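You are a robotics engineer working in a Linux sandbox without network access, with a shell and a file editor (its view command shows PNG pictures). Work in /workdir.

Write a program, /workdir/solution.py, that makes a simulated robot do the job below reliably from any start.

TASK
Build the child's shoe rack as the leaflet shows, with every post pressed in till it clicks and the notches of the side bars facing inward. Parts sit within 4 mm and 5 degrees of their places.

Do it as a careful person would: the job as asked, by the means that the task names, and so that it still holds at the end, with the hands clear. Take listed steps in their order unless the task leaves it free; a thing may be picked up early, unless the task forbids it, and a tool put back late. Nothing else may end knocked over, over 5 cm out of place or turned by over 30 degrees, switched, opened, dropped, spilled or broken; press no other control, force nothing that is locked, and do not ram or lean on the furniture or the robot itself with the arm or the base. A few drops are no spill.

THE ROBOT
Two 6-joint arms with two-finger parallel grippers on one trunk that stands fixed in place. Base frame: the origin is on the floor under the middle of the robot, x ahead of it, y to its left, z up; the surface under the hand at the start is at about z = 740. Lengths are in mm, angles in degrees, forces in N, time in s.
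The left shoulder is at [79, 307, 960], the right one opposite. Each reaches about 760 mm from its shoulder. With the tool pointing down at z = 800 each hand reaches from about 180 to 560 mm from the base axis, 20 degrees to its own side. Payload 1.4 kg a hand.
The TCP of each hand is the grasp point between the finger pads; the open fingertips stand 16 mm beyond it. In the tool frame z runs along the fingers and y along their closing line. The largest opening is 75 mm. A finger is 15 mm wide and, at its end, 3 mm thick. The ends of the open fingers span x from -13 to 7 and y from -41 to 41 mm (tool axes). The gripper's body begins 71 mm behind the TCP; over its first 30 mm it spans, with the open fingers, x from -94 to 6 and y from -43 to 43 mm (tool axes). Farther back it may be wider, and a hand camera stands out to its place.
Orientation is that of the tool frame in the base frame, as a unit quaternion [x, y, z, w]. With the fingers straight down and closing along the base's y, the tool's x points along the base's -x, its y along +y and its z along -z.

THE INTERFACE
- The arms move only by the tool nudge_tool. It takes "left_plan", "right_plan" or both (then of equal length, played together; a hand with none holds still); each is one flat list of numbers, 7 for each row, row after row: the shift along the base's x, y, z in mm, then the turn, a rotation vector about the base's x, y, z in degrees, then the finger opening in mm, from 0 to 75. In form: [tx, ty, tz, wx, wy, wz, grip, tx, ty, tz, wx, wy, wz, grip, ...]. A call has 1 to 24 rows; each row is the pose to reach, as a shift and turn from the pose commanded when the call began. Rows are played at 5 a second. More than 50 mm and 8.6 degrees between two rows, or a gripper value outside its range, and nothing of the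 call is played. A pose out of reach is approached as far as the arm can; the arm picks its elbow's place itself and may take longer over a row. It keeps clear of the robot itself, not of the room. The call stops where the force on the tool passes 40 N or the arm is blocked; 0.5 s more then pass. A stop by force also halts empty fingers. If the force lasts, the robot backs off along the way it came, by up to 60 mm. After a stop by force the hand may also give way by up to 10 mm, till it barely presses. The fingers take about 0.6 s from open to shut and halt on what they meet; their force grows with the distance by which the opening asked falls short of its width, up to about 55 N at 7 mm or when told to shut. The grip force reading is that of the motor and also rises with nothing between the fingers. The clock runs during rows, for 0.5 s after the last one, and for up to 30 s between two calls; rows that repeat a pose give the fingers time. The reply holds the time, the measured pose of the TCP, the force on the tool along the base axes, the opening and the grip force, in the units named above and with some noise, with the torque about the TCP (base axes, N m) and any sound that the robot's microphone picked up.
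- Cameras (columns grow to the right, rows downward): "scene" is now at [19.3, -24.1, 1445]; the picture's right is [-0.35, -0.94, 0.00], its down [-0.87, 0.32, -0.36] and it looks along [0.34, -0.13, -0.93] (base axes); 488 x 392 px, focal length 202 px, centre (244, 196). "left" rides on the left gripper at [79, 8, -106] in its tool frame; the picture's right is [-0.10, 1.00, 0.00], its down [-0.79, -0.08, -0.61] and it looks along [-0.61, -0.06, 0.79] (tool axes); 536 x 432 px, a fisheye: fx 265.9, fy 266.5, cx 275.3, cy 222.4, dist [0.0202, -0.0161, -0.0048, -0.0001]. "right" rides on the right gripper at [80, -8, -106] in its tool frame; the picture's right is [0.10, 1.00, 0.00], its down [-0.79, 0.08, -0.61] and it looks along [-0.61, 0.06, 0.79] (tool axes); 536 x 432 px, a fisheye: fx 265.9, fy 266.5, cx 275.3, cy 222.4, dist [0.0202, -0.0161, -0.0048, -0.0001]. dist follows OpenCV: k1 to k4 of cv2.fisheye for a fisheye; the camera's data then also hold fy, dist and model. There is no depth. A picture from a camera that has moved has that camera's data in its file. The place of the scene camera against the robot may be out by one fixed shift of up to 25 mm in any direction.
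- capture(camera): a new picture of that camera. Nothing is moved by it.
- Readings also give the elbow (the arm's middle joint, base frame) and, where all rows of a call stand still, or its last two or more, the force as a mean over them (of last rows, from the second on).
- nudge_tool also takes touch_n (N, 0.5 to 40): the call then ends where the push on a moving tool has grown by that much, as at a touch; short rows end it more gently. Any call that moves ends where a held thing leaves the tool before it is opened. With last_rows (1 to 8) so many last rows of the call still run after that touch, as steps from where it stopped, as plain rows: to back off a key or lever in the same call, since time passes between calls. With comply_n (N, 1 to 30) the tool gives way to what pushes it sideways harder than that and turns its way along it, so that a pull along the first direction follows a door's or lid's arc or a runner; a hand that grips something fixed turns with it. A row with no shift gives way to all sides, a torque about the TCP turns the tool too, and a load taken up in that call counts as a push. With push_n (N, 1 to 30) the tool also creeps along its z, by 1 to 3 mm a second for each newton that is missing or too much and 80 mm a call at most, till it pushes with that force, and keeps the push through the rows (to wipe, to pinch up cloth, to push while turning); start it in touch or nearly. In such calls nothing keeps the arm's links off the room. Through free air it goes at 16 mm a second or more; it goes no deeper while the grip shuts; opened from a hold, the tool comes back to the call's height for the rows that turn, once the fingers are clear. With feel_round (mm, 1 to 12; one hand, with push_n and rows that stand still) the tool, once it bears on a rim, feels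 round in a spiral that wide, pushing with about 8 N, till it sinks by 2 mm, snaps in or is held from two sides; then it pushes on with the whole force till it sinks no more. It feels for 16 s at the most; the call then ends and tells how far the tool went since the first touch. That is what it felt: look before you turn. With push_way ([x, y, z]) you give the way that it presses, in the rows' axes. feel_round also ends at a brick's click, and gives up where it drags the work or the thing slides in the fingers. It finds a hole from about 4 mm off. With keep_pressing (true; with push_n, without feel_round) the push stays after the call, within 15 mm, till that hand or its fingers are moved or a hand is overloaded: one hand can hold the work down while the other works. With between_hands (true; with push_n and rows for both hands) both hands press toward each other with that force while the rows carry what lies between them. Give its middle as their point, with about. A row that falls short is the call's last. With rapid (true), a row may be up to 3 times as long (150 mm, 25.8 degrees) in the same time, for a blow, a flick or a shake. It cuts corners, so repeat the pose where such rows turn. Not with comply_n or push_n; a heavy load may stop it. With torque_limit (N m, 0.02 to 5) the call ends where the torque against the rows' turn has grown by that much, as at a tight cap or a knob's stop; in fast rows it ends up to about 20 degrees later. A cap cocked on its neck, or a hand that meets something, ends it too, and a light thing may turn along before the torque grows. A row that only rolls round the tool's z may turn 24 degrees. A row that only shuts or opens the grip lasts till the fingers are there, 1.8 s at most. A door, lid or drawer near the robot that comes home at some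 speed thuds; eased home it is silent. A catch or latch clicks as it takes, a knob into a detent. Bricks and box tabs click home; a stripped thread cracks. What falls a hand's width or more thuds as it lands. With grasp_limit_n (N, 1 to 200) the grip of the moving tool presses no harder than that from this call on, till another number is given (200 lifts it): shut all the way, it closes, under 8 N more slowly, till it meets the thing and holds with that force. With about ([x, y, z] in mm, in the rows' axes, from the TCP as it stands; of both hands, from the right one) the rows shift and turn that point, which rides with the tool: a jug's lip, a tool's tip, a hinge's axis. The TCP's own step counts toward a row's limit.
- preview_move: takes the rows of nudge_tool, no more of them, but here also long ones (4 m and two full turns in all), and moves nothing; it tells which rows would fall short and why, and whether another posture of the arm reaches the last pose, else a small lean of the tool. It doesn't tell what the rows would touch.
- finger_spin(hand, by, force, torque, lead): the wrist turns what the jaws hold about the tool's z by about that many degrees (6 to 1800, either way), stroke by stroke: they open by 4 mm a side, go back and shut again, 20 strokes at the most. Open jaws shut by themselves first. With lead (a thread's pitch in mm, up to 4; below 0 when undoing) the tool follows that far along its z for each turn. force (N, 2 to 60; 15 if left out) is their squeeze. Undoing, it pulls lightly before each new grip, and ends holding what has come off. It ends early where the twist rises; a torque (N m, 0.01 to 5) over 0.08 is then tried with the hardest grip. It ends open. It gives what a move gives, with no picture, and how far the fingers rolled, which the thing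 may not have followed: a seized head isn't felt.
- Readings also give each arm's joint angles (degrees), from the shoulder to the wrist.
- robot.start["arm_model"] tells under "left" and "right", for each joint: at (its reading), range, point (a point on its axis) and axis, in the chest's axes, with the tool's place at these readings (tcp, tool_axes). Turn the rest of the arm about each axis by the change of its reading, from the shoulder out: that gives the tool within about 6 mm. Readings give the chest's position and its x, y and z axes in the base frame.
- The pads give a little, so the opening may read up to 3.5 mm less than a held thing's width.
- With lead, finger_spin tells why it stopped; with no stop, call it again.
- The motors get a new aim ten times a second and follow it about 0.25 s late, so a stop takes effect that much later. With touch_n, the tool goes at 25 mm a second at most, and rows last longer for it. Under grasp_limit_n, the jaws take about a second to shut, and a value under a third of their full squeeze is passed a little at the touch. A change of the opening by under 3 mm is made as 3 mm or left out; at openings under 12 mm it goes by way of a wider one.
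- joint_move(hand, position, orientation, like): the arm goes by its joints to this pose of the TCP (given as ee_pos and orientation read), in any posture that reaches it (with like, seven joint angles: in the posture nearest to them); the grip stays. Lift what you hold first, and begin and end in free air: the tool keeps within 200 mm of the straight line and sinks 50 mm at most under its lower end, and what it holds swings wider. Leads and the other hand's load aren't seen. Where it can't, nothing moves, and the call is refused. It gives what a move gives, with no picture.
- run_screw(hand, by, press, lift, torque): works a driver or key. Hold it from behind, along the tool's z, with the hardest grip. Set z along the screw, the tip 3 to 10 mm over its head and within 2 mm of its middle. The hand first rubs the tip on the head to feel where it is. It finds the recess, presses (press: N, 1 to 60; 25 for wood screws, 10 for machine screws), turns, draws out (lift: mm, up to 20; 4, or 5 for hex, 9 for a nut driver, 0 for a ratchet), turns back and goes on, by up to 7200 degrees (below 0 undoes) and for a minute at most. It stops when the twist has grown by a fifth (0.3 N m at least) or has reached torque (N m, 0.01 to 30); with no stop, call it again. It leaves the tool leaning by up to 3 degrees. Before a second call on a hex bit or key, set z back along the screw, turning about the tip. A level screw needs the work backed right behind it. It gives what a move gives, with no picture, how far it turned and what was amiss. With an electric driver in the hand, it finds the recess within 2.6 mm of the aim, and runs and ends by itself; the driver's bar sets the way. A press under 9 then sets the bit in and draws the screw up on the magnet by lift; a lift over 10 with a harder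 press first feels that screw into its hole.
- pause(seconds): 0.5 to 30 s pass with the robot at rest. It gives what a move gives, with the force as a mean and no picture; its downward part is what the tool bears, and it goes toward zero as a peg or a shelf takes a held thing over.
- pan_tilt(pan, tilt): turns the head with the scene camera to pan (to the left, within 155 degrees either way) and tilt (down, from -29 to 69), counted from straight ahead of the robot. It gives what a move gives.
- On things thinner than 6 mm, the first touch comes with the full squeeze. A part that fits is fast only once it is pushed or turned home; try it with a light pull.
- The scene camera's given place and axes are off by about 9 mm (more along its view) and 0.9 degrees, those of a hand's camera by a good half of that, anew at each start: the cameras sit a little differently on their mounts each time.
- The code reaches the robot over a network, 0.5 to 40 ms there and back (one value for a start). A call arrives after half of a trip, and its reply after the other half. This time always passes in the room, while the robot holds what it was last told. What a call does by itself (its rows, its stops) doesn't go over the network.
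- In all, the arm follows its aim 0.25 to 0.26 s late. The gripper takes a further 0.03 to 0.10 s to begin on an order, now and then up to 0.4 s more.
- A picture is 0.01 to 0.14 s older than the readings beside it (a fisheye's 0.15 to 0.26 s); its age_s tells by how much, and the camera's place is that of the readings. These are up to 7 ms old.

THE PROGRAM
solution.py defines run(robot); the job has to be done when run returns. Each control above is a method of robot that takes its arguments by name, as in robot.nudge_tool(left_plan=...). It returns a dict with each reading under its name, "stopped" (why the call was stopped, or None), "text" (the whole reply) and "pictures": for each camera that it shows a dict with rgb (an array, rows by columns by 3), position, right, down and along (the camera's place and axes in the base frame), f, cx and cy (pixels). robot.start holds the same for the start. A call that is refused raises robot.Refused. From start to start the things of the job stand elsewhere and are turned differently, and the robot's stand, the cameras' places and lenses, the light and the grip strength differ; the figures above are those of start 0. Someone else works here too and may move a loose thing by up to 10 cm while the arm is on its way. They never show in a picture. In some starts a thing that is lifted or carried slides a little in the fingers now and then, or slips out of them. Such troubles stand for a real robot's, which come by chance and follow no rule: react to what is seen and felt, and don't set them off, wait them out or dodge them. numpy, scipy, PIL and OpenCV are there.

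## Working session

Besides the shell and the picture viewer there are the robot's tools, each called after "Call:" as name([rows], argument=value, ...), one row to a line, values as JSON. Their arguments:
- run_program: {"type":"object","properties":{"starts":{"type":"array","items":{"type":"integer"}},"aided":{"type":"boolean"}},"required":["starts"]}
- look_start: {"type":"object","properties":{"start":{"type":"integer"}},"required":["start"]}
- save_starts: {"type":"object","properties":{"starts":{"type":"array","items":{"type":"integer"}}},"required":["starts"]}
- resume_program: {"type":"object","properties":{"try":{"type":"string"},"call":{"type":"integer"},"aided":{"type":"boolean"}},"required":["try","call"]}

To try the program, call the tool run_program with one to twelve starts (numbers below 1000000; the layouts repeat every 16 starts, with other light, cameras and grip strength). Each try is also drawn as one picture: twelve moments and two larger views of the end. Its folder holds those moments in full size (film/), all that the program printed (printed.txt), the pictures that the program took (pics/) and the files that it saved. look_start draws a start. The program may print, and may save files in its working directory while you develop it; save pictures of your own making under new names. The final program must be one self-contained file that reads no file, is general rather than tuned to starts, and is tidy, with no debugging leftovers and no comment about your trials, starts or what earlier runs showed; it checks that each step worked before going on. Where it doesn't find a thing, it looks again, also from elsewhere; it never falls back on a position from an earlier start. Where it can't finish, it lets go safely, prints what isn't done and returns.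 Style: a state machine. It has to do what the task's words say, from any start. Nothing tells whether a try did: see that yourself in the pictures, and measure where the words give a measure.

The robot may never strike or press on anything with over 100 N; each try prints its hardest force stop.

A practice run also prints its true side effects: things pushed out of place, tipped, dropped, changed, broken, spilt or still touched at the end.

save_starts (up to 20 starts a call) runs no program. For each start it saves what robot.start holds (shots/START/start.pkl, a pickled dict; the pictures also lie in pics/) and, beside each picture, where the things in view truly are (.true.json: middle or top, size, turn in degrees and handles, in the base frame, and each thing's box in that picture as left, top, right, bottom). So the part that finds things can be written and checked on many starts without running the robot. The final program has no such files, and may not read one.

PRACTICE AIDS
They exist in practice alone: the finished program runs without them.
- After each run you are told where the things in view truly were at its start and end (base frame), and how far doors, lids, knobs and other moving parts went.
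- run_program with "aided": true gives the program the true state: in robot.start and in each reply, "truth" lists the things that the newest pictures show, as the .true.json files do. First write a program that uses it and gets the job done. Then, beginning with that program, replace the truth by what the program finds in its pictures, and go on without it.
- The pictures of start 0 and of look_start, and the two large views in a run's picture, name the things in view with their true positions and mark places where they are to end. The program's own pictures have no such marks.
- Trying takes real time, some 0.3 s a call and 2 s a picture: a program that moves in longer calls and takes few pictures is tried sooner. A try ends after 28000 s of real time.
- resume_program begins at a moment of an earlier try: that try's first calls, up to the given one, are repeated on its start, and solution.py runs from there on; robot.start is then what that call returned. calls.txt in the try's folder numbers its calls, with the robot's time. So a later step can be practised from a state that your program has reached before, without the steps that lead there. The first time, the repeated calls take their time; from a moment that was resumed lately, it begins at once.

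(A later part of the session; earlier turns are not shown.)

```bash
cd /workdir && for s in 18 21 24 26 28; do echo "== $s"; cat runs/028_start$s/printed.txt | cut -c1-170 | head -14; done; ls runs/028_start18 runs/028_start18/snaps | head -60; cat dev/common.py; cat dev/trace.py
```

```text
== 18
lower near right post: a move fell short
lower near right post, secure: the post hasn't clicked
lower near right post, fit: the post and its seat are not seen well enough
upper far right post: stopped in row 8 (left hand): the arm was blocked; the commanded pose is now the measured one
The rack is built.
calls 676 real 1965 {'preview_move': 136, 'preview_move n': 111, 'nudge_tool': 1189, 'nudge_tool n': 357, 'capture': 234, 'capture n': 111, 'pause': 124, 'pause n': 97}
== 21
lower far right post: a move fell short
lower far right post, secure: the post hasn't clicked
lower far right post: a move fell short
lower far right post, secure: the post hasn't clicked
lower far right post: a move fell short
lower near right post, fit: the post or the shelf has moved
The rack is built.
calls 746 real 2041 {'preview_move': 143, 'preview_move n': 129, 'nudge_tool': 1198, 'nudge_tool n': 380, 'capture': 257, 'capture n': 126, 'pause': 149, 'pause n': 111}
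== 24
lower far right post: stopped in row 6 (left hand): the arm was blocked; the commanded pose is now the measured one
lower near right post: a move fell short
The rack is built.
calls 641 real 1913 {'preview_move': 137, 'preview_move n': 96, 'nudge_tool': 1142, 'nudge_tool n': 342, 'capture': 227, 'capture n': 108, 'pause': 128, 'pause n': 95}
== 26
lower near right post: a move fell short
upper near right post: stopped in row 7 (left hand): the arm was blocked; the commanded pose is now the measured one
right top bar, pick: the top bar has been moved
The rack is built.
calls 633 real 1831 {'preview_move': 118, 'preview_move n': 95, 'nudge_tool': 1109, 'nudge_tool n': 337, 'capture': 221, 'capture n': 107, 'pause': 133, 'pause n': 94}
== 28
lower near right post: a move fell short
lower near right post, secure: the post hasn't clicked
lower near right post: a move fell short
lower near right post, secure: the post hasn't clicked
upper far right post: stopped in row 6 (left hand): the arm was blocked; the commanded pose is now the measured one
The rack is built.
calls 718 real 1971 {'preview_move': 110, 'preview_move n': 119, 'nudge_tool': 1225, 'nudge_tool n': 372, 'capture': 242, 'capture n': 121, 'pause': 142, 'pause n': 106}
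runs/028_start18:
calls.txt
film
film.png
over
pics
printed.txt
snaps
solution.py
trace.txt

runs/028_start18/snaps:
look008.pkl
look012.pkl
look016.pkl
look020.pkl
look024.pkl
look028.pkl
look032.pkl
look041.pkl
look050.pkl
look059.pkl
look069.pkl
look077.pkl
look081.pkl
look084.pkl
look086.pkl
look096.pkl
look107.pkl
look111.pkl
look115.pkl
look117.pkl
look128.pkl
look135.pkl
look139.pkl
look142.pkl
look144.pkl
look154.pkl
look164.pkl
look168.pkl
look173.pkl
look175.pkl
look185.pkl
look189.pkl
look193.pkl
look197.pkl
look201.pkl
look204.pkl
look206.pkl
look217.pkl
look226.pkl
look230.pkl
look234.pkl
look236.pkl
look239.pkl
look245.pkl
look250.pkl
look261.pkl
look271.pkl
look278.pkl
import sys,pickle,subprocess,importlib,time,json,os
sys.path[:0]=['/workdir','/workdir/dev']
subprocess.run([sys.executable,'/workdir/build.py','/workdir/dev/lib.py','/workdir/dev/snap.py'],check=True)
from lib import *
import lib
from mont import mont
np.set_printoptions(precision=2,suppress=True,linewidth=200)
def overlay(sight,view,things=None,s=2,fits=None):
    b=sight.belief; img=cv2.resize((255*(view.rgb/255)**.8)[:,:,::-1].astype(np.uint8),None,fx=s,fy=s,interpolation=cv2.INTER_CUBIC)
    for t in things or b.known():
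        X=inv(b.camera(view.name))@b.where(t); P,o=sight.outline(view,t.kind,X,sight.surroundings(view.name,[t]))
        for u in (view.pixels(apply(X,P))+.5)*s-.5: cv2.circle(img,tuple(np.round(u*16).astype(int)),14,(255,0,255),-1,cv2.LINE_AA,4)
        if t.kind in BARS:
            u=(view.pixels(apply(X,[[0,0,34],[22,0,34]]))*s).astype(int); cv2.line(img,tuple(u[0]),tuple(u[1]),(0,255,255),2)
        if fits and fits.get(t):
            u=(view.pixels(apply(X,P.mean(0) if len(P) else np.zeros(3)))*s).astype(int); cv2.putText(img,'%d'%(100*fits[t].share),tuple(u),0,.5,(0,255,0),1)
    return img
NAMES={'bottom shelf':SHELF,'rack post':POST,'rack rail':RAIL,'middle side bar':MIDDLE_BAR,'top side bar':TOP_BAR}
def errors(b,truth):
    out=[]
    for tr in truth:
        k=NAMES.get(tr['name']); c=[t for t in b.known() if t.kind is k]
        if k is None: continue
        if not c: out.append((tr['name'],None,None)); continue
        d=[apply(b.where(t),k.shape.ball[:3]*(k is not SHELF)+[0,0,13*(k is SHELF)])-tr['centre'] for t in c]; i=np.argmin(norm(np.array(d)))
        out.append((tr['name'],d[i],c[i]))
    return out
import glob
def folder(run):
    r,_,s=str(run).partition('.'); return glob.glob(f'/workdir/runs/{int(r):03d}_start{s or "*"}')[0]
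ST=pickle.load(open('/workdir/shots/0/start.pkl','rb')); FIELDS={}
def snap(run,n,kind='look'):
    f=glob.glob(f'{folder(run)}/snaps/{kind}{n:03d}*.pkl') if kind=='look' else glob.glob(f'{folder(run)}/snaps/state{n:03d}_{kind}.pkl')
    job=load_obj(f[0])
    if not FIELDS: FIELDS.update(Planner(job.belief,job.room,job.sight,ST).fields)
    job.planner.fields=FIELDS
    job.folder=os.path.dirname(os.path.dirname(f[0])); return job
def picture(folder,n):
    looks=sorted(glob.glob(f'{folder}/snaps/look*.pkl')); pics=sorted((f for f in glob.glob(f'{folder}/pics/*.png') if 'scene' not in f and '/000_' not in f),key=lambda f:int(os.path.basename(f).split('_')[0]))
    f=pics[len(pics)-len(looks)+looks.index(f'{folder}/snaps/look{n:03d}.pkl')]; p=json.load(open(f[:-4]+'.json')); p['rgb']=cv2.imread(f)[:,:,::-1]; return f[:-4].split('_')[-1],p
import re
def events(f):
    return sorted(glob.glob(f+'/snaps/look*.pkl')+glob.glob(f+'/snaps/state*.pkl'),key=lambda x:(int(re.findall(r'\d{3,}',os.path.basename(x))[0]),os.path.getmtime(x)))
def number(a): return int(re.findall(r'\d{3,}',os.path.basename(a))[0])
def truth_of(f,n): return pickle.load(open(f'{f}/snaps/truth{n:03d}.pkl','rb'))
def true_shelves(f):
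    """look number -> true shelf pose, refined by the built parts"""
    seats=[s for st in leaflet() for s in st if s.kind is not RAIL and s.pose[2,3]<120]; groups={}; key=None; keys={}
    for a in sorted(glob.glob(f+'/snaps/truth*.pkl'),key=number):
        t=pickle.load(open(a,'rb')); s=next((x for x in t if x['name']=='bottom shelf'),None)
        if s: key=(s['centre'][0],s['centre'][1],s['yaw'])
        keys[number(a)]=key
        if key: groups.setdefault(key,set()).update((x['name'],*x['centre']) for x in t if x['tilt'] in(0,180) and x['name'] in('rack post','middle side bar'))
    out={}
    for key,items in groups.items():
        S=at(key[0],key[1],740)@turn('z',key[2]+(180 if np.sin(key[2]*DEG)<0 else 0)); A=[np.zeros(2)]; B=[np.zeros(2)]
        for name,*c in items:
            p=apply(inv(S),c)
            for s in seats:
                if NAMES[name] is s.kind and norm(p[:2]-s.pose[:2,3])<3 and abs(p[2]-(67 if s.kind is POST else 128))<1: A.append(s.pose[:2,3]); B.append(p[:2])
        A,B=np.array(A),np.array(B); J=np.zeros((len(A),2,3)); J[:,0,0]=J[:,1,1]=1; J[:,0,2]=-A[:,1]; J[:,1,2]=A[:,0]
        J=np.vstack([J.reshape(-1,3),[0,0,1/DEG]]); x=np.linalg.lstsq(J,np.r_[(B-A).ravel(),0],rcond=None)[0]; out[key]=S@at(x[0],x[1])@turn('z',x[2]/DEG)
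    return {n:out.get(k) for n,k in keys.items()}
def middle(kind,T): return apply(T,kind.shape.ball[:3])
np.set_printoptions(precision=1, suppress=True, linewidth=200)
NAMES = {'rail holder': HOLDER, 'bottom shelf': SHELF, 'rack post': POST, 'rack rail': RAIL, 'middle side bar': MIDDLE_BAR, 'top side bar': TOP_BAR}
LOG = open('trace.txt', 'w', buffering=1)
def log(*a): print(*a, file=LOG)
TIMES = collections.Counter()
class Proxy:
    def __init__(s, robot): s.robot, s.start, s.Refused, s.n, s.last, s.truth = robot, robot.start, robot.Refused, 0, None, None
    def __getattr__(s, name):
        def call(**kw):
            s.n += 1; t0 = time.time()
            r = getattr(s.robot, name)(**kw); TIMES[name] += time.time() - t0; TIMES[name + ' n'] += 1
            if r.get('truth'): s.truth = r['truth']
            if name == 'capture': s.last = r
            elif name == 'preview_move':
                if 'every row' not in r['text']: log('      PREVIEW', r['text'])
            else:
                ex = [l for l in r['text'].split('\n') if not l.startswith(('left_', 'right_', 'chest', 'head', 't:', 'truth')) and 'joints allow' not in l]
                h = next((h for h in HANDS if h + '_plan' in kw), None)
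                if h: log('      #%d t=%.0f' % (s.n, r['t']), h, len(kw[h + '_plan']) // 7, 'rows', np.array(r[h + '_ee_pos']), 'F', np.array(r[h + '_contact_force']), 'w', r[h + '_grip_width'], ' | '.join(ex)[:400])
            return r
        return call
def overlay(sight, view, fits, s=1.5):
    b = sight.belief; img = cv2.resize((255 * (view.rgb / 255) ** .8)[:, :, ::-1].astype(np.uint8), None, fx=s, fy=s, interpolation=cv2.INTER_CUBIC)
    for t in b.known():
        X = inv(b.camera(view.name)) @ b.where(t); P, o = sight.outline(view, t.kind, X, sight.surroundings(view.name, [t]))
        for u in (view.pixels(apply(X, P)) + .5) * s - .5: cv2.circle(img, tuple(np.round(u * 16).astype(int)), 10, (255, 0, 255), -1, cv2.LINE_AA, 4)
        if t.kind in BARS:
            u = (view.pixels(apply(X, [[0, 0, 34], [22, 0, 34]])) * s).astype(int); cv2.line(img, tuple(u[0]), tuple(u[1]), (0, 255, 255), 1)
        if fits.get(t) and len(P):
            u = (view.pixels(apply(X, P.mean(0))) * s).astype(int); cv2.putText(img, '%d' % (100 * fits[t].share), tuple(u), 0, .45, (0, 255, 0), 1)
    return img
def truth_errors(job):
    b, out = job.belief, []
    def mid(t): return apply(b.where(t), t.kind.shape.ball[:3] * (t.kind is not SHELF) + [0, 0, 13 * (t.kind is SHELF)])
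    for t in [b.shelf] + ([job.move.part] if job.move else []) + ([b.things[2]] if job.seat.kind is RAIL else []):
        c = [np.array(x['centre']) for x in job.robot.truth or [] if NAMES.get(x['name']) is t.kind]
        if t.pose is not None and c: d = min((mid(t) - x for x in c), key=norm); out.append(f'{t.kind.name} {d}')
    return '; '.join(out)
FITS = {}
_follow, _look, _press, _hover = Sight.follow, Job.look, Arm.press, Job.hover
def follow(s, view, t):
    FITS[t] = f = _follow(s, view, t); return f
def look(s, hand):
    n = s.robot.n + 1; FITS.clear(); dump_obj(s, f'snaps/look{n:03d}.pkl'); t0 = time.process_time()
    v = _look(s, hand); b = s.belief
    log(f'    look #{n} {hand} {time.process_time() - t0:.1f}s known {len(b.known())}', ' '.join(f'{t.kind.name[:2]}{b.things.index(t)}:{f.share * 100:.0f}/{f.count}' for t, f in FITS.items() if f), '|', truth_errors(s))
    p = s.move and s.move.part
    if p and p.hand and s.move.action == 'fit': log('       misfit', s.misfit(p, b.shelf.pose @ s.seat.pose).ravel(), 'unsure %.2f' % s.unsure(p))
    if s.robot.truth: pickle.dump(s.robot.truth, open(f'snaps/truth{n:03d}.pkl', 'wb'))
    if p and p.built and p is s.seat.part and p.kind in BARS: log('       seat misfit', s.misfit(p, b.shelf.pose @ s.seat.pose).ravel(), 'unsure z %.2f' % s.unsure(p, [2]))
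    cv2.imwrite(f'over/{n:03d}.jpg', overlay(s.sight, v, FITS)); return v
def press(s, q, point, force): log('     press', force); _press(s, q, point, force)
def hover(s, place, *a):
    _hover(s, place, *a); log('       hovered', s.misfit(s.move.part, s.belief.shelf.pose @ place).ravel())
_vote, _height = Sight.vote_on_rail, Job.height
def vote(s, view, rail, place):
    r = _vote(s, view, rail, place); log('       vote', apply(inv(s.belief.shelf.pose), place[:3, 3]), '%.2f %.2f' % tuple(r)); return r
def height(s):
    r = _height(s); log('       height %.1f' % r); return r
Sight.vote_on_rail, Job.height = vote, height
Sight.follow, Job.look, Arm.press, Job.hover = follow, look, press, hover
def wrap(name, f):
    def state(s):
        m = s.move
        if name not in ('recover',) or True: dump_obj(s, f'snaps/state{s.robot.n:03d}_{name}.pkl')
        log(f'#{s.robot.n} {name}: {s.seat.name}', (m.hand, round(float(m.cost), 1), m.tool[:3, 3], m.tool[:3, 2]) if m and name in ('pick', 'fit', 'lay', 'hand_over', 'set_down') else '')
        try: return f(s)
        except Trouble as t: log('  TROUBLE', t); raise
    setattr(Job, name, state)
for _n in STATES: wrap(_n, getattr(Job, _n))
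def run(robot):
    os.makedirs('snaps', exist_ok=True); os.makedirs('over', exist_ok=True); robot = Proxy(robot); t0 = time.time()
    if RESUME:
        job = load_obj(RESUME, robot); name = os.path.basename(RESUME); robot.n = int(name[5:8])
        st = pickle.load(open('/workdir/shots/0/start.pkl', 'rb')); job.planner.fields = Planner(job.belief, job.room, job.sight, st).fields
        job.run(name[9:-4])
    else: Job(robot).run()
    print('calls', robot.n, 'real', round(time.time() - t0), {k: round(v) for k, v in TIMES.items()})
```

```bash
cd /workdir && sed -n 1,64p src/e_room.py; grep -n "def hand_balls" -A48 src/b_shapes.py src/a_geometry.py | cut -d- -f3- | cut -c1-150
```

```text
# ---------------------------------------------------------------- keeping clear

class Room:
    """What the arms must keep clear of, and ways round it."""

    FAR, ENOUGH = 45.0, 18.0

    def __init__(self, belief):
        self.belief = belief
        self.window, self.leaflet_end = 560.0, 0.0
        self.low = self.high = None
        self.filled, self.gone = (), ()
        self.random = np.random.default_rng(1)

    @contextlib.contextmanager
    def foreseen(self, filled, gone):
        """For a while, some seats count as filled and the loose things of some kinds as gone."""
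        self.filled, self.gone = filled, gone
        try:
            yield
        finally:
            self.filled, self.gone = (), ()

    def obstacles(self, ignore):
        things = [t for t in self.belief.known() if not (t in ignore or t.hand or t.kind in self.gone and not t.built)]
        return [(t.kind, t.pose) for t in things] + [(s.kind, self.belief.shelf.pose @ s.pose) for s in self.filled]

    def take_stock(self):
        """Only the part of the table on which the kit lies is taken to be free of other things."""
        points = np.vstack([apply(t.pose, t.kind.shape.points)[:, :2] for t in self.belief.known() if not t.hand]
                           + ([] if self.low is None else [[self.low, self.high]]))
        self.low, self.high = points.min(0), points.max(0)

    @staticmethod
    def trunk(P):
        """Distance from the robot's mast and from the plate that bears its arms."""
        beyond = np.stack([P[..., 0] - 160, P[..., 2] - 860], -1)
        return np.minimum(norm(np.maximum(beyond, 0)) + np.minimum(beyond.max(-1), 0), norm(P[..., :2]) - 70)

    def walls(self, P):
        """Distance from the table, the window, the leaflet and the robot's trunk."""
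        x, y, height = P[..., 0], P[..., 1], P[..., 2] - TABLE
        leaflet = np.maximum(self.window - LEAFLET_LEAN * (1 - height / LEAFLET_HEIGHT) - x, y - self.leaflet_end)
        return np.min([height, self.window - x, leaflet, self.trunk(P)], 0)

    def unknown(self, P):
        """Distance from where other things may stand about."""
        y, height = P[..., 1], P[..., 2] - TABLE
        if self.low is None:
            return height - 135
        beyond = np.maximum(y - self.high[1], self.low[1] - y)
        return np.minimum(np.maximum(28 - beyond, height - 70), np.maximum(150 - beyond, height - 215))

    def distance(self, balls, ignore=()):
        """Distance of each ball from the room and from the things that no hand holds, up to FAR."""
        flat = balls.reshape(-1, 4)
        centres, radii = flat[:, :3], flat[:, 3]
        unknown = self.unknown(centres) - radii
        gaps = np.minimum(self.walls(centres), np.maximum(unknown, 3 + 0.06 * unknown) + radii)
        low = np.flatnonzero(centres[:, 2] - radii < TABLE + 270 + self.FAR)
        lows, highs = (centres[low] + k * (radii[low, None] + self.FAR) for k in (-1, 1))
        for kind, T in self.obstacles(ignore):
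            corners = apply(T, kind.shape.corners)
            near = low[np.all((highs > corners.min(0)) & (lows < corners.max(0)), 1)]
src/b_shapes.py:223:def hand_balls(opening):
    """Balls (x, y, z, r) in tool axes that fill the hand, and the room that each is to be given."""
    balls = []
    for side, z in itertools.product((-1, 1), (14.4, 7, -2, -11, -21, -33, -46, -61)):
        thickness, _, back = finger_at(z)
        r = thickness / 2 + 0.2
        balls += [(x, side * (opening + thickness) / 2, z, r, max(0, -z / 12))
                  for x in np.linspace(back + r, FINGER_FRONT - r, 3)]
    balls += [(x, y, -86, 17, 8) for x in (-79, -56, -32, -9) for y in (-28, 0, 28)]
    balls += [(-44, 0, z, 36, 12) for z in (-125, -160, -195)]
    balls += [(15, 0, -112, 12, 8), (40, 0, -120, 12, 8), (65, 0, -126, 12, 8), (86, 0, -115, 21, 8)]
    return np.array(balls)[:, :4], np.array(balls)[:, 4]


def moved_balls(T, balls):
    centres = apply(T, balls[:, :3])
    return np.concatenate([centres, np.broadcast_to(balls[:, 3:], centres.shape[:-1] + (1,))], -1)


def ball_gaps(a, b):
    """The least gap between two sets of balls."""
    squares = np.sum(a[..., None, :3] ** 2, -1) + np.sum(b[..., None, :, :3] ** 2, -1)
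    squares = squares - 2 * a[..., :3] @ np.swapaxes(b[..., :3], -1, -2)
    return (np.sqrt(np.maximum(squares, 0)) - a[..., 3:] - b[..., None, :, 3]).min((-2, -1))


LINK_BALLS, UPPER_ARM = 14, 7


def arm_balls(kin, q, opening):
    """The balls of the hand and then, from the wrist to the foot, those of the links; with their room."""
    points, axes = kin.joint_lines(q)
    shoulder, elbow, wrist, yaw = (points[..., i, :] for i in (1, 2, 3, 4))
    centres = [yaw, yaw - 35 * axes[..., 4, :]] + [wrist + k * (elbow - wrist) for k in (0, 0.2, 0.4, 0.6, 0.8)]
    centres += [elbow + k * (shoulder - elbow) for k in (0, 0.2, 0.4, 0.6, 0.8, 1)] + [shoulder - 40 * UP]
    radii = np.array([42, 38, 44, 40, 45, 50, 55, 55, 45, 42, 42, 42, 50, 50.0])
    links = np.concatenate([np.stack(centres, -2), np.broadcast_to(radii[:, None], q.shape[:-1] + (LINK_BALLS, 1))], -1)
    balls, room = hand_balls(round(opening))
    return np.concatenate([moved_balls(kin.forward(q), balls), links], -2), np.r_[room, [15] * LINK_BALLS]
```

```bash
cd /workdir && for s in 18 21 24 26 28; do echo "== $s"; grep -n -B3 -A2 "out of reach" runs/028_start$s/trace.txt | cut -c1-330 | head -9; done; ls runs/028_start21/snaps | grep -i "secure\|fit" | head -12
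```

```text
== 18
182-       height 0.8
183-#180 secure: lower near right post 
184-     press 16
185:      #181 t=302 left 6 rows [ 297.8 -131.5  844.5] F [ 1.  -1.7 13.5] w 14.8 left hand out of reach, approached as far as the arm can: row 3 (row 3: the arm would meet the robot's body; short by 18.0 mm and 4.0 degrees)
186-      #182 t=303 left 4 rows [ 300.1 -132.3  848.7] F [-1.5  4.5 -2.2] w 14.8 
187-  TROUBLE the post hasn't clicked
== 21
127-       height 1.3
128-#140 secure: lower far right post 
129-     press 16
130:      #141 t=231 right 6 rows [ 337.9 -237.3  853.7] F [ 0.8 -0.4 10.2] w 14.6 right hand out of reach, approached as far as the arm can: row 3 (row 3: the arm would meet the robot's body; short by 21.0 mm and 4.0 degrees)
131-      #142 t=233 right 4 rows [ 342.2 -240.1  857.5] F [-3.1 -0.6 -0.5] w 14.6 
132-  TROUBLE the post hasn't clicked
--
167-       height 1.2
168-#167 secure: lower far right post 
== 24
210-       height 1.1
211-#203 secure: lower near right post 
212-     press 16
213:      #204 t=392 left 6 rows [ 318.9 -150.4  847.1] F [-0.8 -2.1 14.8] w 14.8 left hand out of reach, approached as far as the arm can: row 4 (row 4: the arm would meet the robot's body; short by 19.0 mm and 4.0 degrees) | heard: snap | stops so far: 1
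214-      #205 t=393 left 4 rows [ 323.2 -151.2  852.3] F [-2.4  2.6 -3.3] w 14.8 stops so far: 1
215-      #206 t=394 left 2 rows [ 325.1 -154.8  856.3] F [-1.2  2.6 -0.4] w 35.6 stops so far: 1
== 26
164-       height 1.1
165-#155 secure: lower near right post 
166-     press 16
167:      #156 t=251 left 6 rows [ 301.1 -203.6  846.4] F [ 1.4 -2.2 14.2] w 14.6 left hand out of reach, approached as far as the arm can: row 3 (row 3: the arm would meet the robot's body; short by 15.0 mm and 3.0 degrees) | heard: snap
168-      #157 t=252 left 4 rows [ 303.3 -203.9  850.6] F [-1.5  6.3 -2.9] w 14.6 
169-      #158 t=254 left 2 rows [ 304.  -205.3  852. ] F [-1.5  3.9 -1.8] w 35.6 
== 28
156-       height 1.1
157-#161 secure: lower near right post 
158-     press 16
159:      #162 t=242 left 6 rows [ 295.4 -121.4  844.6] F [ 0.  -3.5 13.5] w 14.7 left hand out of reach, approached as far as the arm can: row 2 (row 2: the arm would meet the robot's body; short by 15.0 mm and 3.0 degrees)
160-      #163 t=243 left 4 rows [ 296.3 -122.2  846.9] F [-2.   2.8  1. ] w 14.7 
161-  TROUBLE the post hasn't clicked
--
209-       height 2.1
210-#197 secure: lower near right post 
state094_fit.pkl
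state110_secure.pkl
state124_fit.pkl
state140_secure.pkl
state147_fit.pkl
state167_secure.pkl
state174_fit.pkl
state187_secure.pkl
state215_fit.pkl
state229_secure.pkl
state242_fit.pkl
state258_fit.pkl
```

```bash
cd /workdir && cat dev/t116.py | head -50; cat dev/probe.py | head -60; cat > dev/t121.py <<'E'
from common import *
import glob
for run in ['28.16','28.17','28.18','28.19','28.20','28.21','28.24','28.25','28.26','28.28','28.30']:
    f=folder(run); tr=open(f+'/trace.txt').read().split('\n')
    for a in sorted(glob.glob(f+'/snaps/state*_secure.pkl'),key=number):
        n=number(a); job=snap(run,n,'secure')
        if job.seat.kind is not POST: continue
        i=next(i for i,l in enumerate(tr) if l.startswith(f'#{n} secure'))
        res=tr[i+2]; short='out of reach' in res; 
        hand=job.move.hand; arm=job.arms[hand]; kin=arm.kin; q=arm.q; b=job.belief
        bend,band=arm.bend(q,b.tool(hand)[:3,3],-16*UP),arm.band(q)
        aim=q+arm.middle+bend+np.clip(2*bend/band,-1,1)*band
        balls,room=arm_balls(kin,aim,WIDE)
        d=Room.trunk(balls[:,:3])-balls[:,3]
        hd=d[:-LINK_BALLS]; ld=d[-LINK_BALLS:]
        T=kin.forward(aim)
        if short or min(hd.min(),ld[:7].min())<25 or 'blocked' in res:
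            print(run,n,job.seat.name,hand,'SHORT' if short else 'BLOCK' if 'blocked' in res else 'ok   ','hand',hd[:-7].min().round(),hd[-7:].round(),'links',ld[:7].round(),'q',(aim/DEG).round(),T[:3,3].round(), 'own',job.room.own_gap(hand,aim,job.room.body(hand,aim,36)).round())
E
python dev/t121.py
```

```text
from common import *
B,T,left,bad,short,Q=pickle.load(open('/tmp/probe.pkl','rb'))
H=B[:,:-14]; sh=ball_gaps(H,B[:,-3:])+20
balls,room=hand_balls(75); P=apply(T,balls[:,:3])
def trunk(P,Z):
    be=np.stack([P[...,0]-160,P[...,2]-Z],-1); return np.minimum(norm(np.maximum(be,0))+np.minimum(be.max(-1),0),norm(P[...,:2])-70)
for Z in (850,860):
  for a,k in ((6,2),(4,2),(3,2.2)):
    g=(trunk(P,Z)-balls[:,3]-a-k*room)[:,:-7].min(1); real=(trunk(H[...,:3],Z)-H[...,3]).min(1); m=(sh>35)&(real>-3)
    print(Z,a,k,[ (x,'%.2f'%bad[m&(g>=x)&(g<x+3)].mean()) for x in range(-12,15,3)])
g=(trunk(P,850)-balls[:,3]-6-2*room)[:,:-7].min(1)
m=g>10; print('shoulder',[ (x,'%.2f'%bad[m&(sh>=x)&(sh<x+5)].mean(),(m&(sh>=x)&(sh<x+5)).sum()) for x in range(-15,30,5)])
real=(trunk(H[...,:3],850)-H[...,3]).min(1); m=(g>10)&(sh>30); print('real',[ (x,'%.2f'%bad[m&(real>=x)&(real<x+5)].mean()) for x in range(-15,30,5)])
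for run,n in (('24.12',520),('24.12',521),('26.0',256),('26.12',506),('26.12',507),('26.12',508),('26.5',633),('26.5',636)):
    job=snap(run,n,'pick'); m=job.move; b=job.belief; kin=b.kin[m.hand]; out=[]
    for up in (73,55,0):
        q=kin.inverse(shifted(m.tool,up*UP))
        for qq in (q,q-b.errors[m.hand][:6]): out.append((trunk(apply(kin.forward(qq),balls[:,:3]),850)-balls[:,3]-6-2*room)[:-7].min())
    print(run,n,np.array(out))
import pickle, time
def run(robot):
    job = Job(robot); room = job.room
    for hand in HANDS: job.reach(hand, job.PARKS[hand], WIDE)
    rnd = np.random.default_rng(int(abs(robot.start['left_ee_pos'][0]) * 100)); out = []; t0 = time.time()
    while time.time() - t0 < 480:
        hand = HANDS[rnd.integers(2)]; s = 1 if hand == 'left' else -1; kin = job.belief.kin[hand]
        low = rnd.random() < .65
        T = tool([rnd.uniform(150, 330), s * rnd.uniform(-150, 330), rnd.uniform(755, 860) if low else rnd.uniform(860, 1200)], rnd.uniform(-180, 180), rnd.uniform(0, 50))
        T = T @ turn('z', rnd.uniform(-180, 180)) if rnd.random() < .3 else T
        q = kin.inverse(T)
        if kin.margin(q) < 5: continue
        g = room.own_gap(room.body(hand, q, 40))
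        if not -15 < g < 60: continue
        here = kin.forward(job.arms[hand].aim)
        via = T.copy(); via[:3, 3] = [340, T[1, 3] * .5 + s * 80, max(T[2, 3], 900)]
        plan = np.ravel([np.r_[between(here, X) / [1, 1, 1, DEG, DEG, DEG], 40] for X in (via, T)]).tolist()
        try: text = robot.preview_move(**{hand + '_plan': plan})['text']
        except robot.Refused as e: text = 'REFUSED %s' % e
        out.append((hand, q, T, g, text))
    pickle.dump(out, open('probe.pkl', 'wb')); print(len(out))
28.16 124 lower near left post left ok    hand 23.0 [ 63.  84. 110.  37.  31.  30.   5.] links [101.  88. 118. 116. 111. 112. 119.] q [ 54.  13. 135.  20. 100.  21.] [227.  93. 796.] own 11.0
28.17 135 lower near left post left ok    hand 55.0 [ 91. 110. 133.  58.  46.  41.  16.] links [137. 115. 164. 191. 200. 187. 179.] q [ 17.  -5. 151.  24. 103.  32.] [246. 258. 809.] own 26.0
28.17 175 lower near right post left ok    hand 84.0 [104. 112. 127.  71.  48.  27.  -5.] links [127. 114. 158. 144. 119. 101.  90.] q [ 57.  39.  99.  38. 106.  41.] [282.  -7. 781.] own 148.0
28.18 146 lower near left post left ok    hand 36.0 [ 70.  93. 120.  42.  40.  38.  13.] links [114.  98. 155. 172. 168. 168. 173.] q [ 34.  -7. 153.  24. 104.  37.] [222. 209. 810.] own 31.0
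28.18 180 lower near right post left SHORT hand 60.0 [ 74.  81.  98.  41.  16.  -1. -27.] links [ 92.  84. 133. 125.  95.  72.  58.] q [ 65.  48.  85.  44. 109.  52.] [261. -73. 771.] own 105.0
28.18 208 lower near right post left ok    hand 50.0 [ 74.  84. 103.  53.  34.  17. -10.] links [100.  87. 132. 120.  95.  77.  68.] q [62. 42. 96. 31. 99. 20.] [258. -56. 768.] own 84.0
28.18 455 upper far right post left BLOCK hand 191.0 [241. 253. 268. 223. 208. 193. 168.] links [279. 257. 270. 239. 202. 170. 145.] q [45. 46. 69. 47. 85. -7.] [401. -53. 854.] own 256.0
28.21 140 lower far right post right SHORT hand 58.0 [ 84.  95. 112.  51.  28.   7. -23.] links [120. 151. 147. 180. 178. 172. 171.] q [ 28.  -2. 152.  17. 122.  52.] [ 272. -251.  807.] own 78.0
28.21 167 lower far right post right SHORT hand 66.0 [ 90. 100. 116.  57.  34.  12. -16.] links [127. 159. 149. 180. 184. 176. 172.] q [ 26.  -0. 151.  15. 120.  47.] [ 279. -254.  804.] own 77.0
28.21 187 lower far right post right SHORT hand 65.0 [ 88.  97. 113.  56.  32.  10. -17.] links [124. 156. 147. 179. 182. 175. 171.] q [ 27.  -1. 152.  14. 121.  48.] [ 280. -252.  805.] own 78.0
28.21 229 lower near left post left ok    hand 26.0 [ 77.  98. 124.  53.  44.  38.  13.] links [121. 103. 154. 154. 148. 147. 150.] q [ 42.   4. 144.  18.  90.  -1.] [235. 142. 804.] own 33.0
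28.21 274 lower near right post left ok    hand 24.0 [124. 145. 167. 103.  92.  82.  55.] links [165. 150. 155. 140. 119. 104.  95.] q [55. 81. 44. 66. 50. 82.] [ 215. -173.  742.] own 46.0
28.21 578 upper near right post left ok    hand 19.0 [134. 165. 196. 135. 140. 146. 132.] links [182. 171. 198. 166. 130. 101.  81.] q [ 60.  49.  65.  58.  43. -61.] [ 215. -162.  870.] own 45.0
28.24 130 lower far right post left BLOCK hand 190.0 [197. 187. 182. 174. 150. 126. 102.] links [205. 186. 189. 178. 163. 154. 134.] q [ 52.  67.  60.  39. 105.  29.] [398. -90. 723.] own 329.0
28.24 157 lower near left post left ok    hand 86.0 [115. 128. 147.  80.  61.  45.  15.] links [158. 133. 170. 193. 193. 181. 172.] q [ 25.   6. 142.  18.  91.   9.] [277. 192. 802.] own 44.0
28.24 203 lower near right post left SHORT hand 89.0 [ 99. 103. 116.  65.  39.  14. -13.] links [114. 105. 148. 156. 121.  92.  71.] q [ 63.  56.  70.  53. 109.  59.] [284. -97. 769.] own 144.0
28.25 164 lower near left post left ok    hand 42.0 [ 84. 102. 126.  54.  41.  34.   9.] links [129. 108. 154. 178. 169. 164. 163.] q [ 33.   1. 148.  16.  88.   4.] [242. 169. 802.] own 23.0
28.25 537 upper near right post left BLOCK hand 142.0 [199. 215. 235. 182. 169. 157. 130.] links [238. 220. 233. 202. 166. 136. 113.] q [53. 47. 67. 48. 84. -3.] [ 350. -101.  853.] own 258.0
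28.26 124 lower near left post left ok    hand 56.0 [ 96. 113. 135.  66.  51.  40.  11.] links [139. 118. 161. 175. 164. 157. 155.] q [ 36.   7. 141.  18.  90.   5.] [257. 149. 802.] own 47.0
28.26 155 lower near right post left SHORT hand 58.0 [ 76.  80.  94.  52.  30.   8. -15.] links [ 92.  82. 123. 133. 110.  79.  56.] q [ 66.  61.  64.  47. 102.  33.] [ 264. -137.  753.] own 72.0
28.26 478 upper near right post left BLOCK hand 62.0 [129. 152. 167. 108.  99.  90.  62.] links [168. 157. 151. 120.  87.  62.  50.] q [67. 44. 71. 48. 99. 17.] [ 264. -138.  860.] own 112.0
28.28 129 lower near left post left ok    hand 18.0 [ 67.  91. 119.  42.  40.  37.  11.] links [104.  95. 154. 156. 154. 157. 165.] q [ 41.  -5. 149.  33. 113.  58.] [211. 209. 816.] own 15.0
28.28 161 lower near right post left SHORT hand 56.0 [ 71.  78.  94.  38.  14.  -1. -27.] links [ 87.  80. 132. 122.  92.  69.  56.] q [ 65.  48.  84.  46. 112.  51.] [260. -64. 773.] own 82.0
28.28 197 lower near right post left SHORT hand 59.0 [ 72.  79.  95.  40.  16.  -1. -27.] links [ 88.  81. 132. 125.  95.  71.  56.] q [ 65.  49.  82.  48. 112.  51.] [262. -66. 773.] own 88.0
28.28 498 upper far right post left BLOCK hand 185.0 [244. 260. 278. 233. 224. 213. 190.] links [286. 264. 278. 246. 209. 177. 151.] q [ 43.  45.  69.  51.  77. -21.] [393. -46. 860.] own 258.0
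28.30 179 lower far right post left BLOCK hand 216.0 [237. 231. 229. 223. 204. 185. 164.] links [252. 232. 224. 208. 187. 172. 164.] q [45. 67. 62. 34. 88.  1.] [426. -71. 716.] own 316.0
28.30 209 lower near left post left ok    hand 100.0 [127. 139. 157.  92.  72.  54.  22.] links [169. 143. 178. 198. 201. 186. 175.] q [ 24.   9. 139.  19.  91.   8.] [291. 195. 802.] own 55.0
28.30 249 lower near right post left ok    hand 112.0 [127. 129. 139.  96.  71.  47.  20.] links [144. 131. 164. 168. 141. 112.  90.] q [ 59.  55.  71.  47. 104.  41.] [311. -88. 767.] own 170.0
```

```bash
cd /workdir && cat dev/t120.py; cat dev/t119.py; ls -d runs/*start7 runs/*start23 runs/*start39; grep -v "^      #" runs/028_start39/trace.txt | cut -c1-220 | sed -n 1,14p; cat runs/028_start39/printed.txt | cut -c1-150; sed -n 95,221p src/c_belief.py
```

```text
from common import *
# true and false finds of loose rails
E={}
def slide(view, X):
        z, length = np.arange(-300, 301), int(RAIL.length)
        lines = apply(X, z[:, None, None] * UP + np.outer([0, -10, 10], unit(np.cross(UP, inv(X)[:3, 3]))))
        values, shown = sample(view.signal("silver"), view.pixels(lines)), view.shows(lines[:, 0])
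        ridge = (np.clip(values[:, 0] - values[:, 1:].mean(1), 0, 0.4) - 0.15) * shown
        rise = 8 * gaussian_filter1d(values[:, 0], 2.5, order=1) * shown
        ends = np.clip([rise[:-length], -rise[length:]], 0, 0.6)
        best = np.argmax(np.convolve(ridge, np.ones(length + 1), "valid") / 20 + ends.sum(0))
        E['ends']=ends[:,best]; E['ridge']=np.percentile(ridge[best:best+length][shown[best:best+length]].tolist() or [0],[10,50])+.15
        beyond=[np.r_[best-40:best-10],np.r_[best+length+10:best+length+40]]; E['beyond']=np.array([np.mean(ridge[np.clip(i,0,600)])+.15 for i in beyond])
        return X @ at(0, 0, z[best] + length / 2) if ends[:, best].max() > 0.3 else None
Sight.slide=staticmethod(slide)
for run in sys.argv[1:]:
    f=folder(run); looks=sorted(glob.glob(f+'/snaps/look*.pkl'),key=number)
    for l in looks[3:14]+looks[14::4]:
        n=number(l); job=snap(run,n); b=job.belief; h,p=picture(f,n); s=job.sight
        if b.things[2].pose is None: continue
        v=s.view(h,p); s.follow_all(v,[t for t in b.known() if not t.kind.round])
        tr=[x for k in sorted(glob.glob(f+'/snaps/truth*.pkl'),key=lambda k:abs(number(k)-n))[:3] for x in pickle.load(open(k,'rb')) if x['name']=='rack rail' and x['centre'][2]<752]
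        ts=[t for t in b.of(RAIL) if not t.base and not t.hand]
        for t in ts: t.pose=None
        t=ts[0] if ts else Thing(RAIL,b.things[-1].slot)
        for c in s.candidates(v,t,(job.room.window-480,job.room.window+10)):
            if c[0]>job.room.window-40: continue
            r=s.locate(v,t,*c)
            if r[0]>0.55:
                X=b.camera(h)@r[1].pose; d=min([inv(X)[:3]@np.r_[x['centre'],1] for x in tr]+[np.full(3,999.)],key=norm)
                print(run,n,'TRUE %4.0f'%d[2] if norm(d[:2])<20 else 'false    ','%.2f'%r[0],r[1].count,'ends',E['ends'],'ridge',E['ridge'],'beyond',E['beyond'],X[:2,3].round(),'far %.0f'%norm(r[1].pose[:3,3]),'axial info %.2f'%r[1].information[2,2])
from common import *
from t62 import replay
ims=[]
for a in sys.argv[1:]:
    run,ns=a.split(':')
    for n in map(int,ns.split(',')):
        job,v,F=replay(run,n); im=overlay(job.sight,v,fits=F,s=1.5); cv2.putText(im,f'{run}:{n}{v.name[0]}',(5,15),0,.5,(0,255,255),1); ims.append(im)
mont(ims,'/workdir/v/a.png',2,1)
runs/002_start7
runs/022_start7
runs/023_start7
runs/024_start7
runs/025_start7
runs/026_start23
runs/028_start39
#0 survey: lower far left post 
    look #8 left 3.3s known 12 sh0:96/424 mi11:92/131 to13:89/114 po1:99/70 po5:100/57 po6:81/80 po7:101/48 po4:99/70 po3:105/30 po10:105/28 | shelf [7.8 0.1 0. ]
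    look #12 left 1.8s known 14 sh0:95/140 to13:99/137 mi11:88/128 po1:95/44 po5:108/51 po6:109/51 po9:111/55 po10:114/53 mi12:84/153 to14:100/100 | shelf [ 6.1 -3.3  0. ]
    look #16 left 0.8s known 14 sh0:96/391 to14:97/155 mi11:97/146 to13:97/74 mi12:100/76 po1:96/78 po6:102/64 po5:107/61 po10:104/82 po4:106/76 po9:107/66 po8:84/63 po7:74/42 po3:92/56 | shelf [ 7.4 -4.9  0. ]
    look #20 right 0.7s known 14 sh0:98/399 to13:90/61 | shelf [ 8.5 -6.4  0. ]
    look #24 right 1.3s known 20 sh0:99/313 ra2:98/126 ra16:94/99 ra17:76/99 ra18:92/99 ra19:91/99 ra15:96/91 ra20:5/90 | shelf [ 6.6 -7.3 -0. ]
    look #28 right 1.9s known 20 sh0:98/252 ra2:98/114 to13:95/78 mi11:67/91 to14:97/78 mi12:81/75 ra18:93/96 ra19:86/99 ra15:95/56 ra16:89/82 ra17:77/88 | shelf [ 5.8 -6.6  0. ]
    look #32 left 1.8s known 21 sh0:95/93 to14:100/94 mi11:100/100 to13:100/74 mi12:100/66 po1:84/81 po6:115/75 po4:105/48 po3:107/47 po10:105/23 po8:111/50 po7:105/51 po5:116/44 po9:111/32 ra20:76/96 | shelf [ 5.2 -6.4 
#33 choose: lower far left post 
#33 pick: lower far left post ('left', 6.4, array([283.4, 409.8, 769.5]), array([ 0. ,  0.3, -0.9]))
    look #36 left 0.3s known 21 mi12:97/159 po1:94/35 to14:73/15 ra20:55/74 po6:93/17 po5:118/25 | shelf [ 5.3 -6.6  0. ]; middle bar [ 9.3 -6.2  0. ]
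    look #43 left 0.3s known 21 mi12:98/81 po1:100/40 to14:81/21 ra20:53/77 po6:92/21 po5:113/28 | shelf [ 5.2 -6.4  0. ]; middle bar [10.  -5.9  0. ]
#44 carry: lower far left post 
#44 set_down: lower far left post ('left', 4.9, array([249. ,  56.1, 769. ]), array([ 0. ,  0.4, -0.9]))
upper near rail, check_rails: the rail doesn't lie in its notches
upper near rail, pick: the rail is not where it was
upper near rail, pick: the fingers missed the rail
upper near rail, choose: no hand can bring a rail there
upper near rail, choose: no hand can bring a rail there
upper near rail, choose: no hand can bring a rail there
upper near rail, choose: no hand can bring a rail there
upper near rail, choose: no hand can bring a rail there
upper near rail, choose: no hand can bring a rail there
upper near rail, choose: no hand can bring a rail there
upper near rail, choose: no hand can bring a rail there
Not done: upper near rail
calls 742 real 2101 {'preview_move': 123, 'preview_move n': 117, 'nudge_tool': 1302, 'nudge_tool n': 388, 'capture': 255, 'capture n': 126, 'pause': 1
    def arm(self, hand):
        return arm_balls(self.kin[hand], self.angles(hand), self.opening[hand])[0]

    # Poses, and how they move (as twists in the base frame) with the filter's state.

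    def camera(self, name):
        return self.tool(name) @ self.mounts[name] if name in HANDS else self.mounts[name]

    def where(self, thing):
        return self.tool(thing.hand) @ thing.pose if thing.hand else thing.pose

    def hand_moves(self, hand):
        moves = np.zeros((6, self.size))
        if hand in HANDS:
            terms = self.error_terms(hand, self.q[hand], self.lean[hand])
            moves[:, self.joints[hand]] = self.kin[hand].jacobian(self.angles(hand), np.zeros(3)) @ terms
        return moves

    def camera_moves(self, name):
        moves = self.hand_moves(name)
        moves[:, self.lenses[name]] = adjoint(self.camera(name))
        return moves

    def thing_moves(self, thing):
        moves = self.hand_moves(thing.hand)
        moves[:, thing.slot] = adjoint(self.where(thing))
        return moves

    def doubt(self, thing, moves):
        """Covariance of the thing's pose, in its own axes, against something that moves as given."""
        A = adjoint(inv(self.where(thing))) @ (self.thing_moves(thing) - moves)
        return A @ self.P @ A.T

    # Measurements.

    def observe(self, residual, information, slope):
        """Weighs in a cost r' H r / 2 + slope' r; residual() gives the twist r and its derivative by the state."""
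        total = np.zeros(self.size)
        for _ in range(3):
            r, A = residual()
            PA = self.P @ A.T
            gain = PA @ np.linalg.inv(np.eye(6) + information @ A @ PA)
            step = -gain @ (information @ (r - A @ total) + slope) - total
            total += step
            for hand in HANDS:
                self.errors[hand] += step[self.joints[hand]]
            for name, slot in self.lenses.items():
                self.mounts[name] = self.mounts[name] @ twist(step[slot])
            for thing in self.known():
                thing.pose = thing.pose @ twist(step[thing.slot])
            if np.abs(A @ step)[:3].max() < 1.5 and np.abs(A @ step)[3:].max() < 0.5 * DEG:
                break
        self.P -= gain @ information @ PA.T
        self.P = (self.P + self.P.T) / 2

    def observe_thing(self, name, thing, fit):
        def residual():
            T = self.where(thing)
            moves = self.thing_moves(thing) - self.camera_moves(name)
            return local(self.camera(name) @ fit.pose, T), adjoint(inv(T)) @ moves
        self.observe(residual, fit.information, fit.slope)

    def observe_mount(self, hand, mount, information, slope):
        self.observe(lambda: (local(mount, self.mounts[hand]), np.eye(self.size)[self.lenses[hand]]), information, slope)

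    # Things that are moved.

    def derive(self, thing, A, noise):
        """From now on the thing's error is A times the state, plus noise."""
        rows = A @ self.P
        self.P[thing.slot], self.P[:, thing.slot] = rows, rows.T
        self.P[thing.slot, thing.slot] = rows @ A.T + noise

    def put(self, thing, T, noise, base=None):
        """Sets a thing, with all that stands in it, down at T: by itself or fixed to a base."""
        riders = [(rider, inv(thing.pose) @ rider.pose) for rider in self.group(thing)[1:]]
        thing.pose, thing.hand, thing.base, thing.misses = T, None, base, 0
        moves = self.thing_moves(base) if base else np.zeros((6, self.size))
        self.derive(thing, adjoint(inv(T)) @ moves, noise)
        for rider, seat in riders:
            self.put(rider, T @ seat, SEATED, thing)

    def loosen(self, thing, frame, covariance):
        """The thing, with all that stands in it, may have moved by a twist in the axes of the frame."""
        A = np.zeros((self.size, 6))
        for member in self.group(thing):
            A[member.slot] = adjoint(inv(self.where(member)) @ frame)
        self.P += A @ covariance @ A.T

    def unsettle(self, thing, size=1.0):
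        """Allows for a thing having slid: between the jaws if it is held, else on what it stands on."""
        if thing.hand:
            frame, doubt = self.tool(thing.hand), spread([3, 0.2, 3], [0.3, 3, 0.3])
            doubt += carried(spread([0, 0, 4], 0), np.eye(4), frame)
        else:
            frame, doubt = at(*thing.pose[:3, 3]), spread([2, 2, 0.02], [0.01, 0.01, 150 / thing.kind.length])
        self.loosen(thing, frame, doubt * size ** 2)

    def hand_to(self, thing, hand):
        """The thing stays where it is, and rides with the hand (or, for None, with nothing) from now on."""
        T = self.where(thing)
        self.derive(thing, adjoint(inv(T)) @ (self.thing_moves(thing) - self.hand_moves(hand)), 0)
        thing.pose, thing.hand, thing.base = inv(self.tool(hand)) @ T if hand else T, hand, None

    def clamp(self, thing):
        """The jaws have centred the held thing and laid it against their faces."""
        R, y = thing.pose[:3, :3], np.array([0, 1.0, 0])
        if thing.kind.round:
            T = aligned(R[:, 2], unit(R[:, 2] * [1, 0, 1])) @ thing.pose
        else:
            face = R[:, 0] if abs(R[1, 0]) > abs(R[1, 2]) else R[:, 2]
            T = aligned(face, np.sign(face[1]) * y) @ thing.pose
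        thing.pose = shifted(T, -y * apply(T, thing.kind.shape.ball[:3])[1])
        A = adjoint(thing.pose)
        free = np.linalg.solve(A, np.diag([1, 0, 1, 0, 1, 0]) @ A)
        noise = carried(spread([1, 0.25, 1], [0.3, 1.5, 0.3]), np.eye(4), thing.pose)
        self.derive(thing, free @ np.eye(self.size)[thing.slot], noise)

    def turn_round(self, thing):
        """A bar's notches are on its other side."""
        thing.pose = thing.pose @ turn("z", 180)
        self.derive(thing, adjoint(turn("z", 180)) @ np.eye(self.size)[thing.slot], 0)

    def lose(self, thing):
        thing.last_seen, thing.searches = self.where(thing)[:2, 3], 0
        thing.pose = thing.hand = thing.base = None
        thing.built, thing.side, thing.misses = False, 0.0, 0
```

```bash
cd /workdir && python dev/t119.py 28.39:16,20,28,32 && timeout 500 python dev/t120.py 28.39 26.23 25.7 2>&1 | cut -c1-190 | head -70
```

```text
28.39 32 false     0.71 100 ends [0.6  0.01] ridge [-0.   0.4] beyond [ 0.15 -0.  ] [460. 438.] far 386 axial info 0.00
28.39 32 false     0.75 100 ends [0.33 0.  ] ridge [-0.   0.4] beyond [-0.  0.] [460. 439.] far 386 axial info 0.00
28.39 32 false     0.73 100 ends [0.01 0.26] ridge [-0.   0.4] beyond [-0.    0.12] [460. 439.] far 386 axial info 0.00
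28.39 61 TRUE   -4 0.95 88 ends [0.  0.4] ridge [0.22 0.4 ] beyond [0.1 0. ] [281. -33.] far 202 axial info 0.02
28.39 61 TRUE   -4 0.94 88 ends [0.02 0.37] ridge [0.2 0.4] beyond [0.1 0. ] [281. -34.] far 202 axial info 0.02
28.39 586 false     0.57 94 ends [0.6  0.01] ridge [0.  0.4] beyond [0.08 0.  ] [ 545. -341.] far 440 axial info 0.00
26.23 96 TRUE   73 0.64 85 ends [0.12 0.11] ridge [0.   0.37] beyond [ 0.15 -0.  ] [ 278. -117.] far 222 axial info 0.00
26.23 185 TRUE    4 0.98 88 ends [0.05 0.6 ] ridge [0.15 0.4 ] beyond [0.06 0.14] [270. -48.] far 331 axial info 0.04
26.23 185 TRUE    4 0.98 88 ends [0.06 0.6 ] ridge [0.16 0.4 ] beyond [0.03 0.13] [270. -48.] far 331 axial info 0.04
25.7 37 TRUE    5 1.00 106 ends [0.11 0.6 ] ridge [0.22 0.4 ] beyond [-0.   0.1] [276. -42.] far 420 axial info 0.03
25.7 221 false     0.56 100 ends [0.01 0.6 ] ridge [0.3 0.4] beyond [0.15 0.  ] [ 117. -213.] far 444 axial info 0.03
25.7 497 TRUE   -5 0.85 106 ends [-0.  0.] ridge [-0. -0.] beyond [ 0.15 -0.  ] [278. -32.] far 454 axial info 0.01
25.7 497 TRUE   -5 0.85 106 ends [0.6  0.17] ridge [0.4 0.4] beyond [0.11 0.  ] [278. -32.] far 454 axial info 0.01
25.7 525 false     0.60 93 ends [0.56 0.15] ridge [-0.    0.34] beyond [0.12 0.  ] [ 545. -350.] far 440 axial info 0.00
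25.7 525 false     0.56 46 ends [0.17 0.34] ridge [-0. -0.] beyond [-0. -0.] [569.  83.] far 479 axial info 0.00
```

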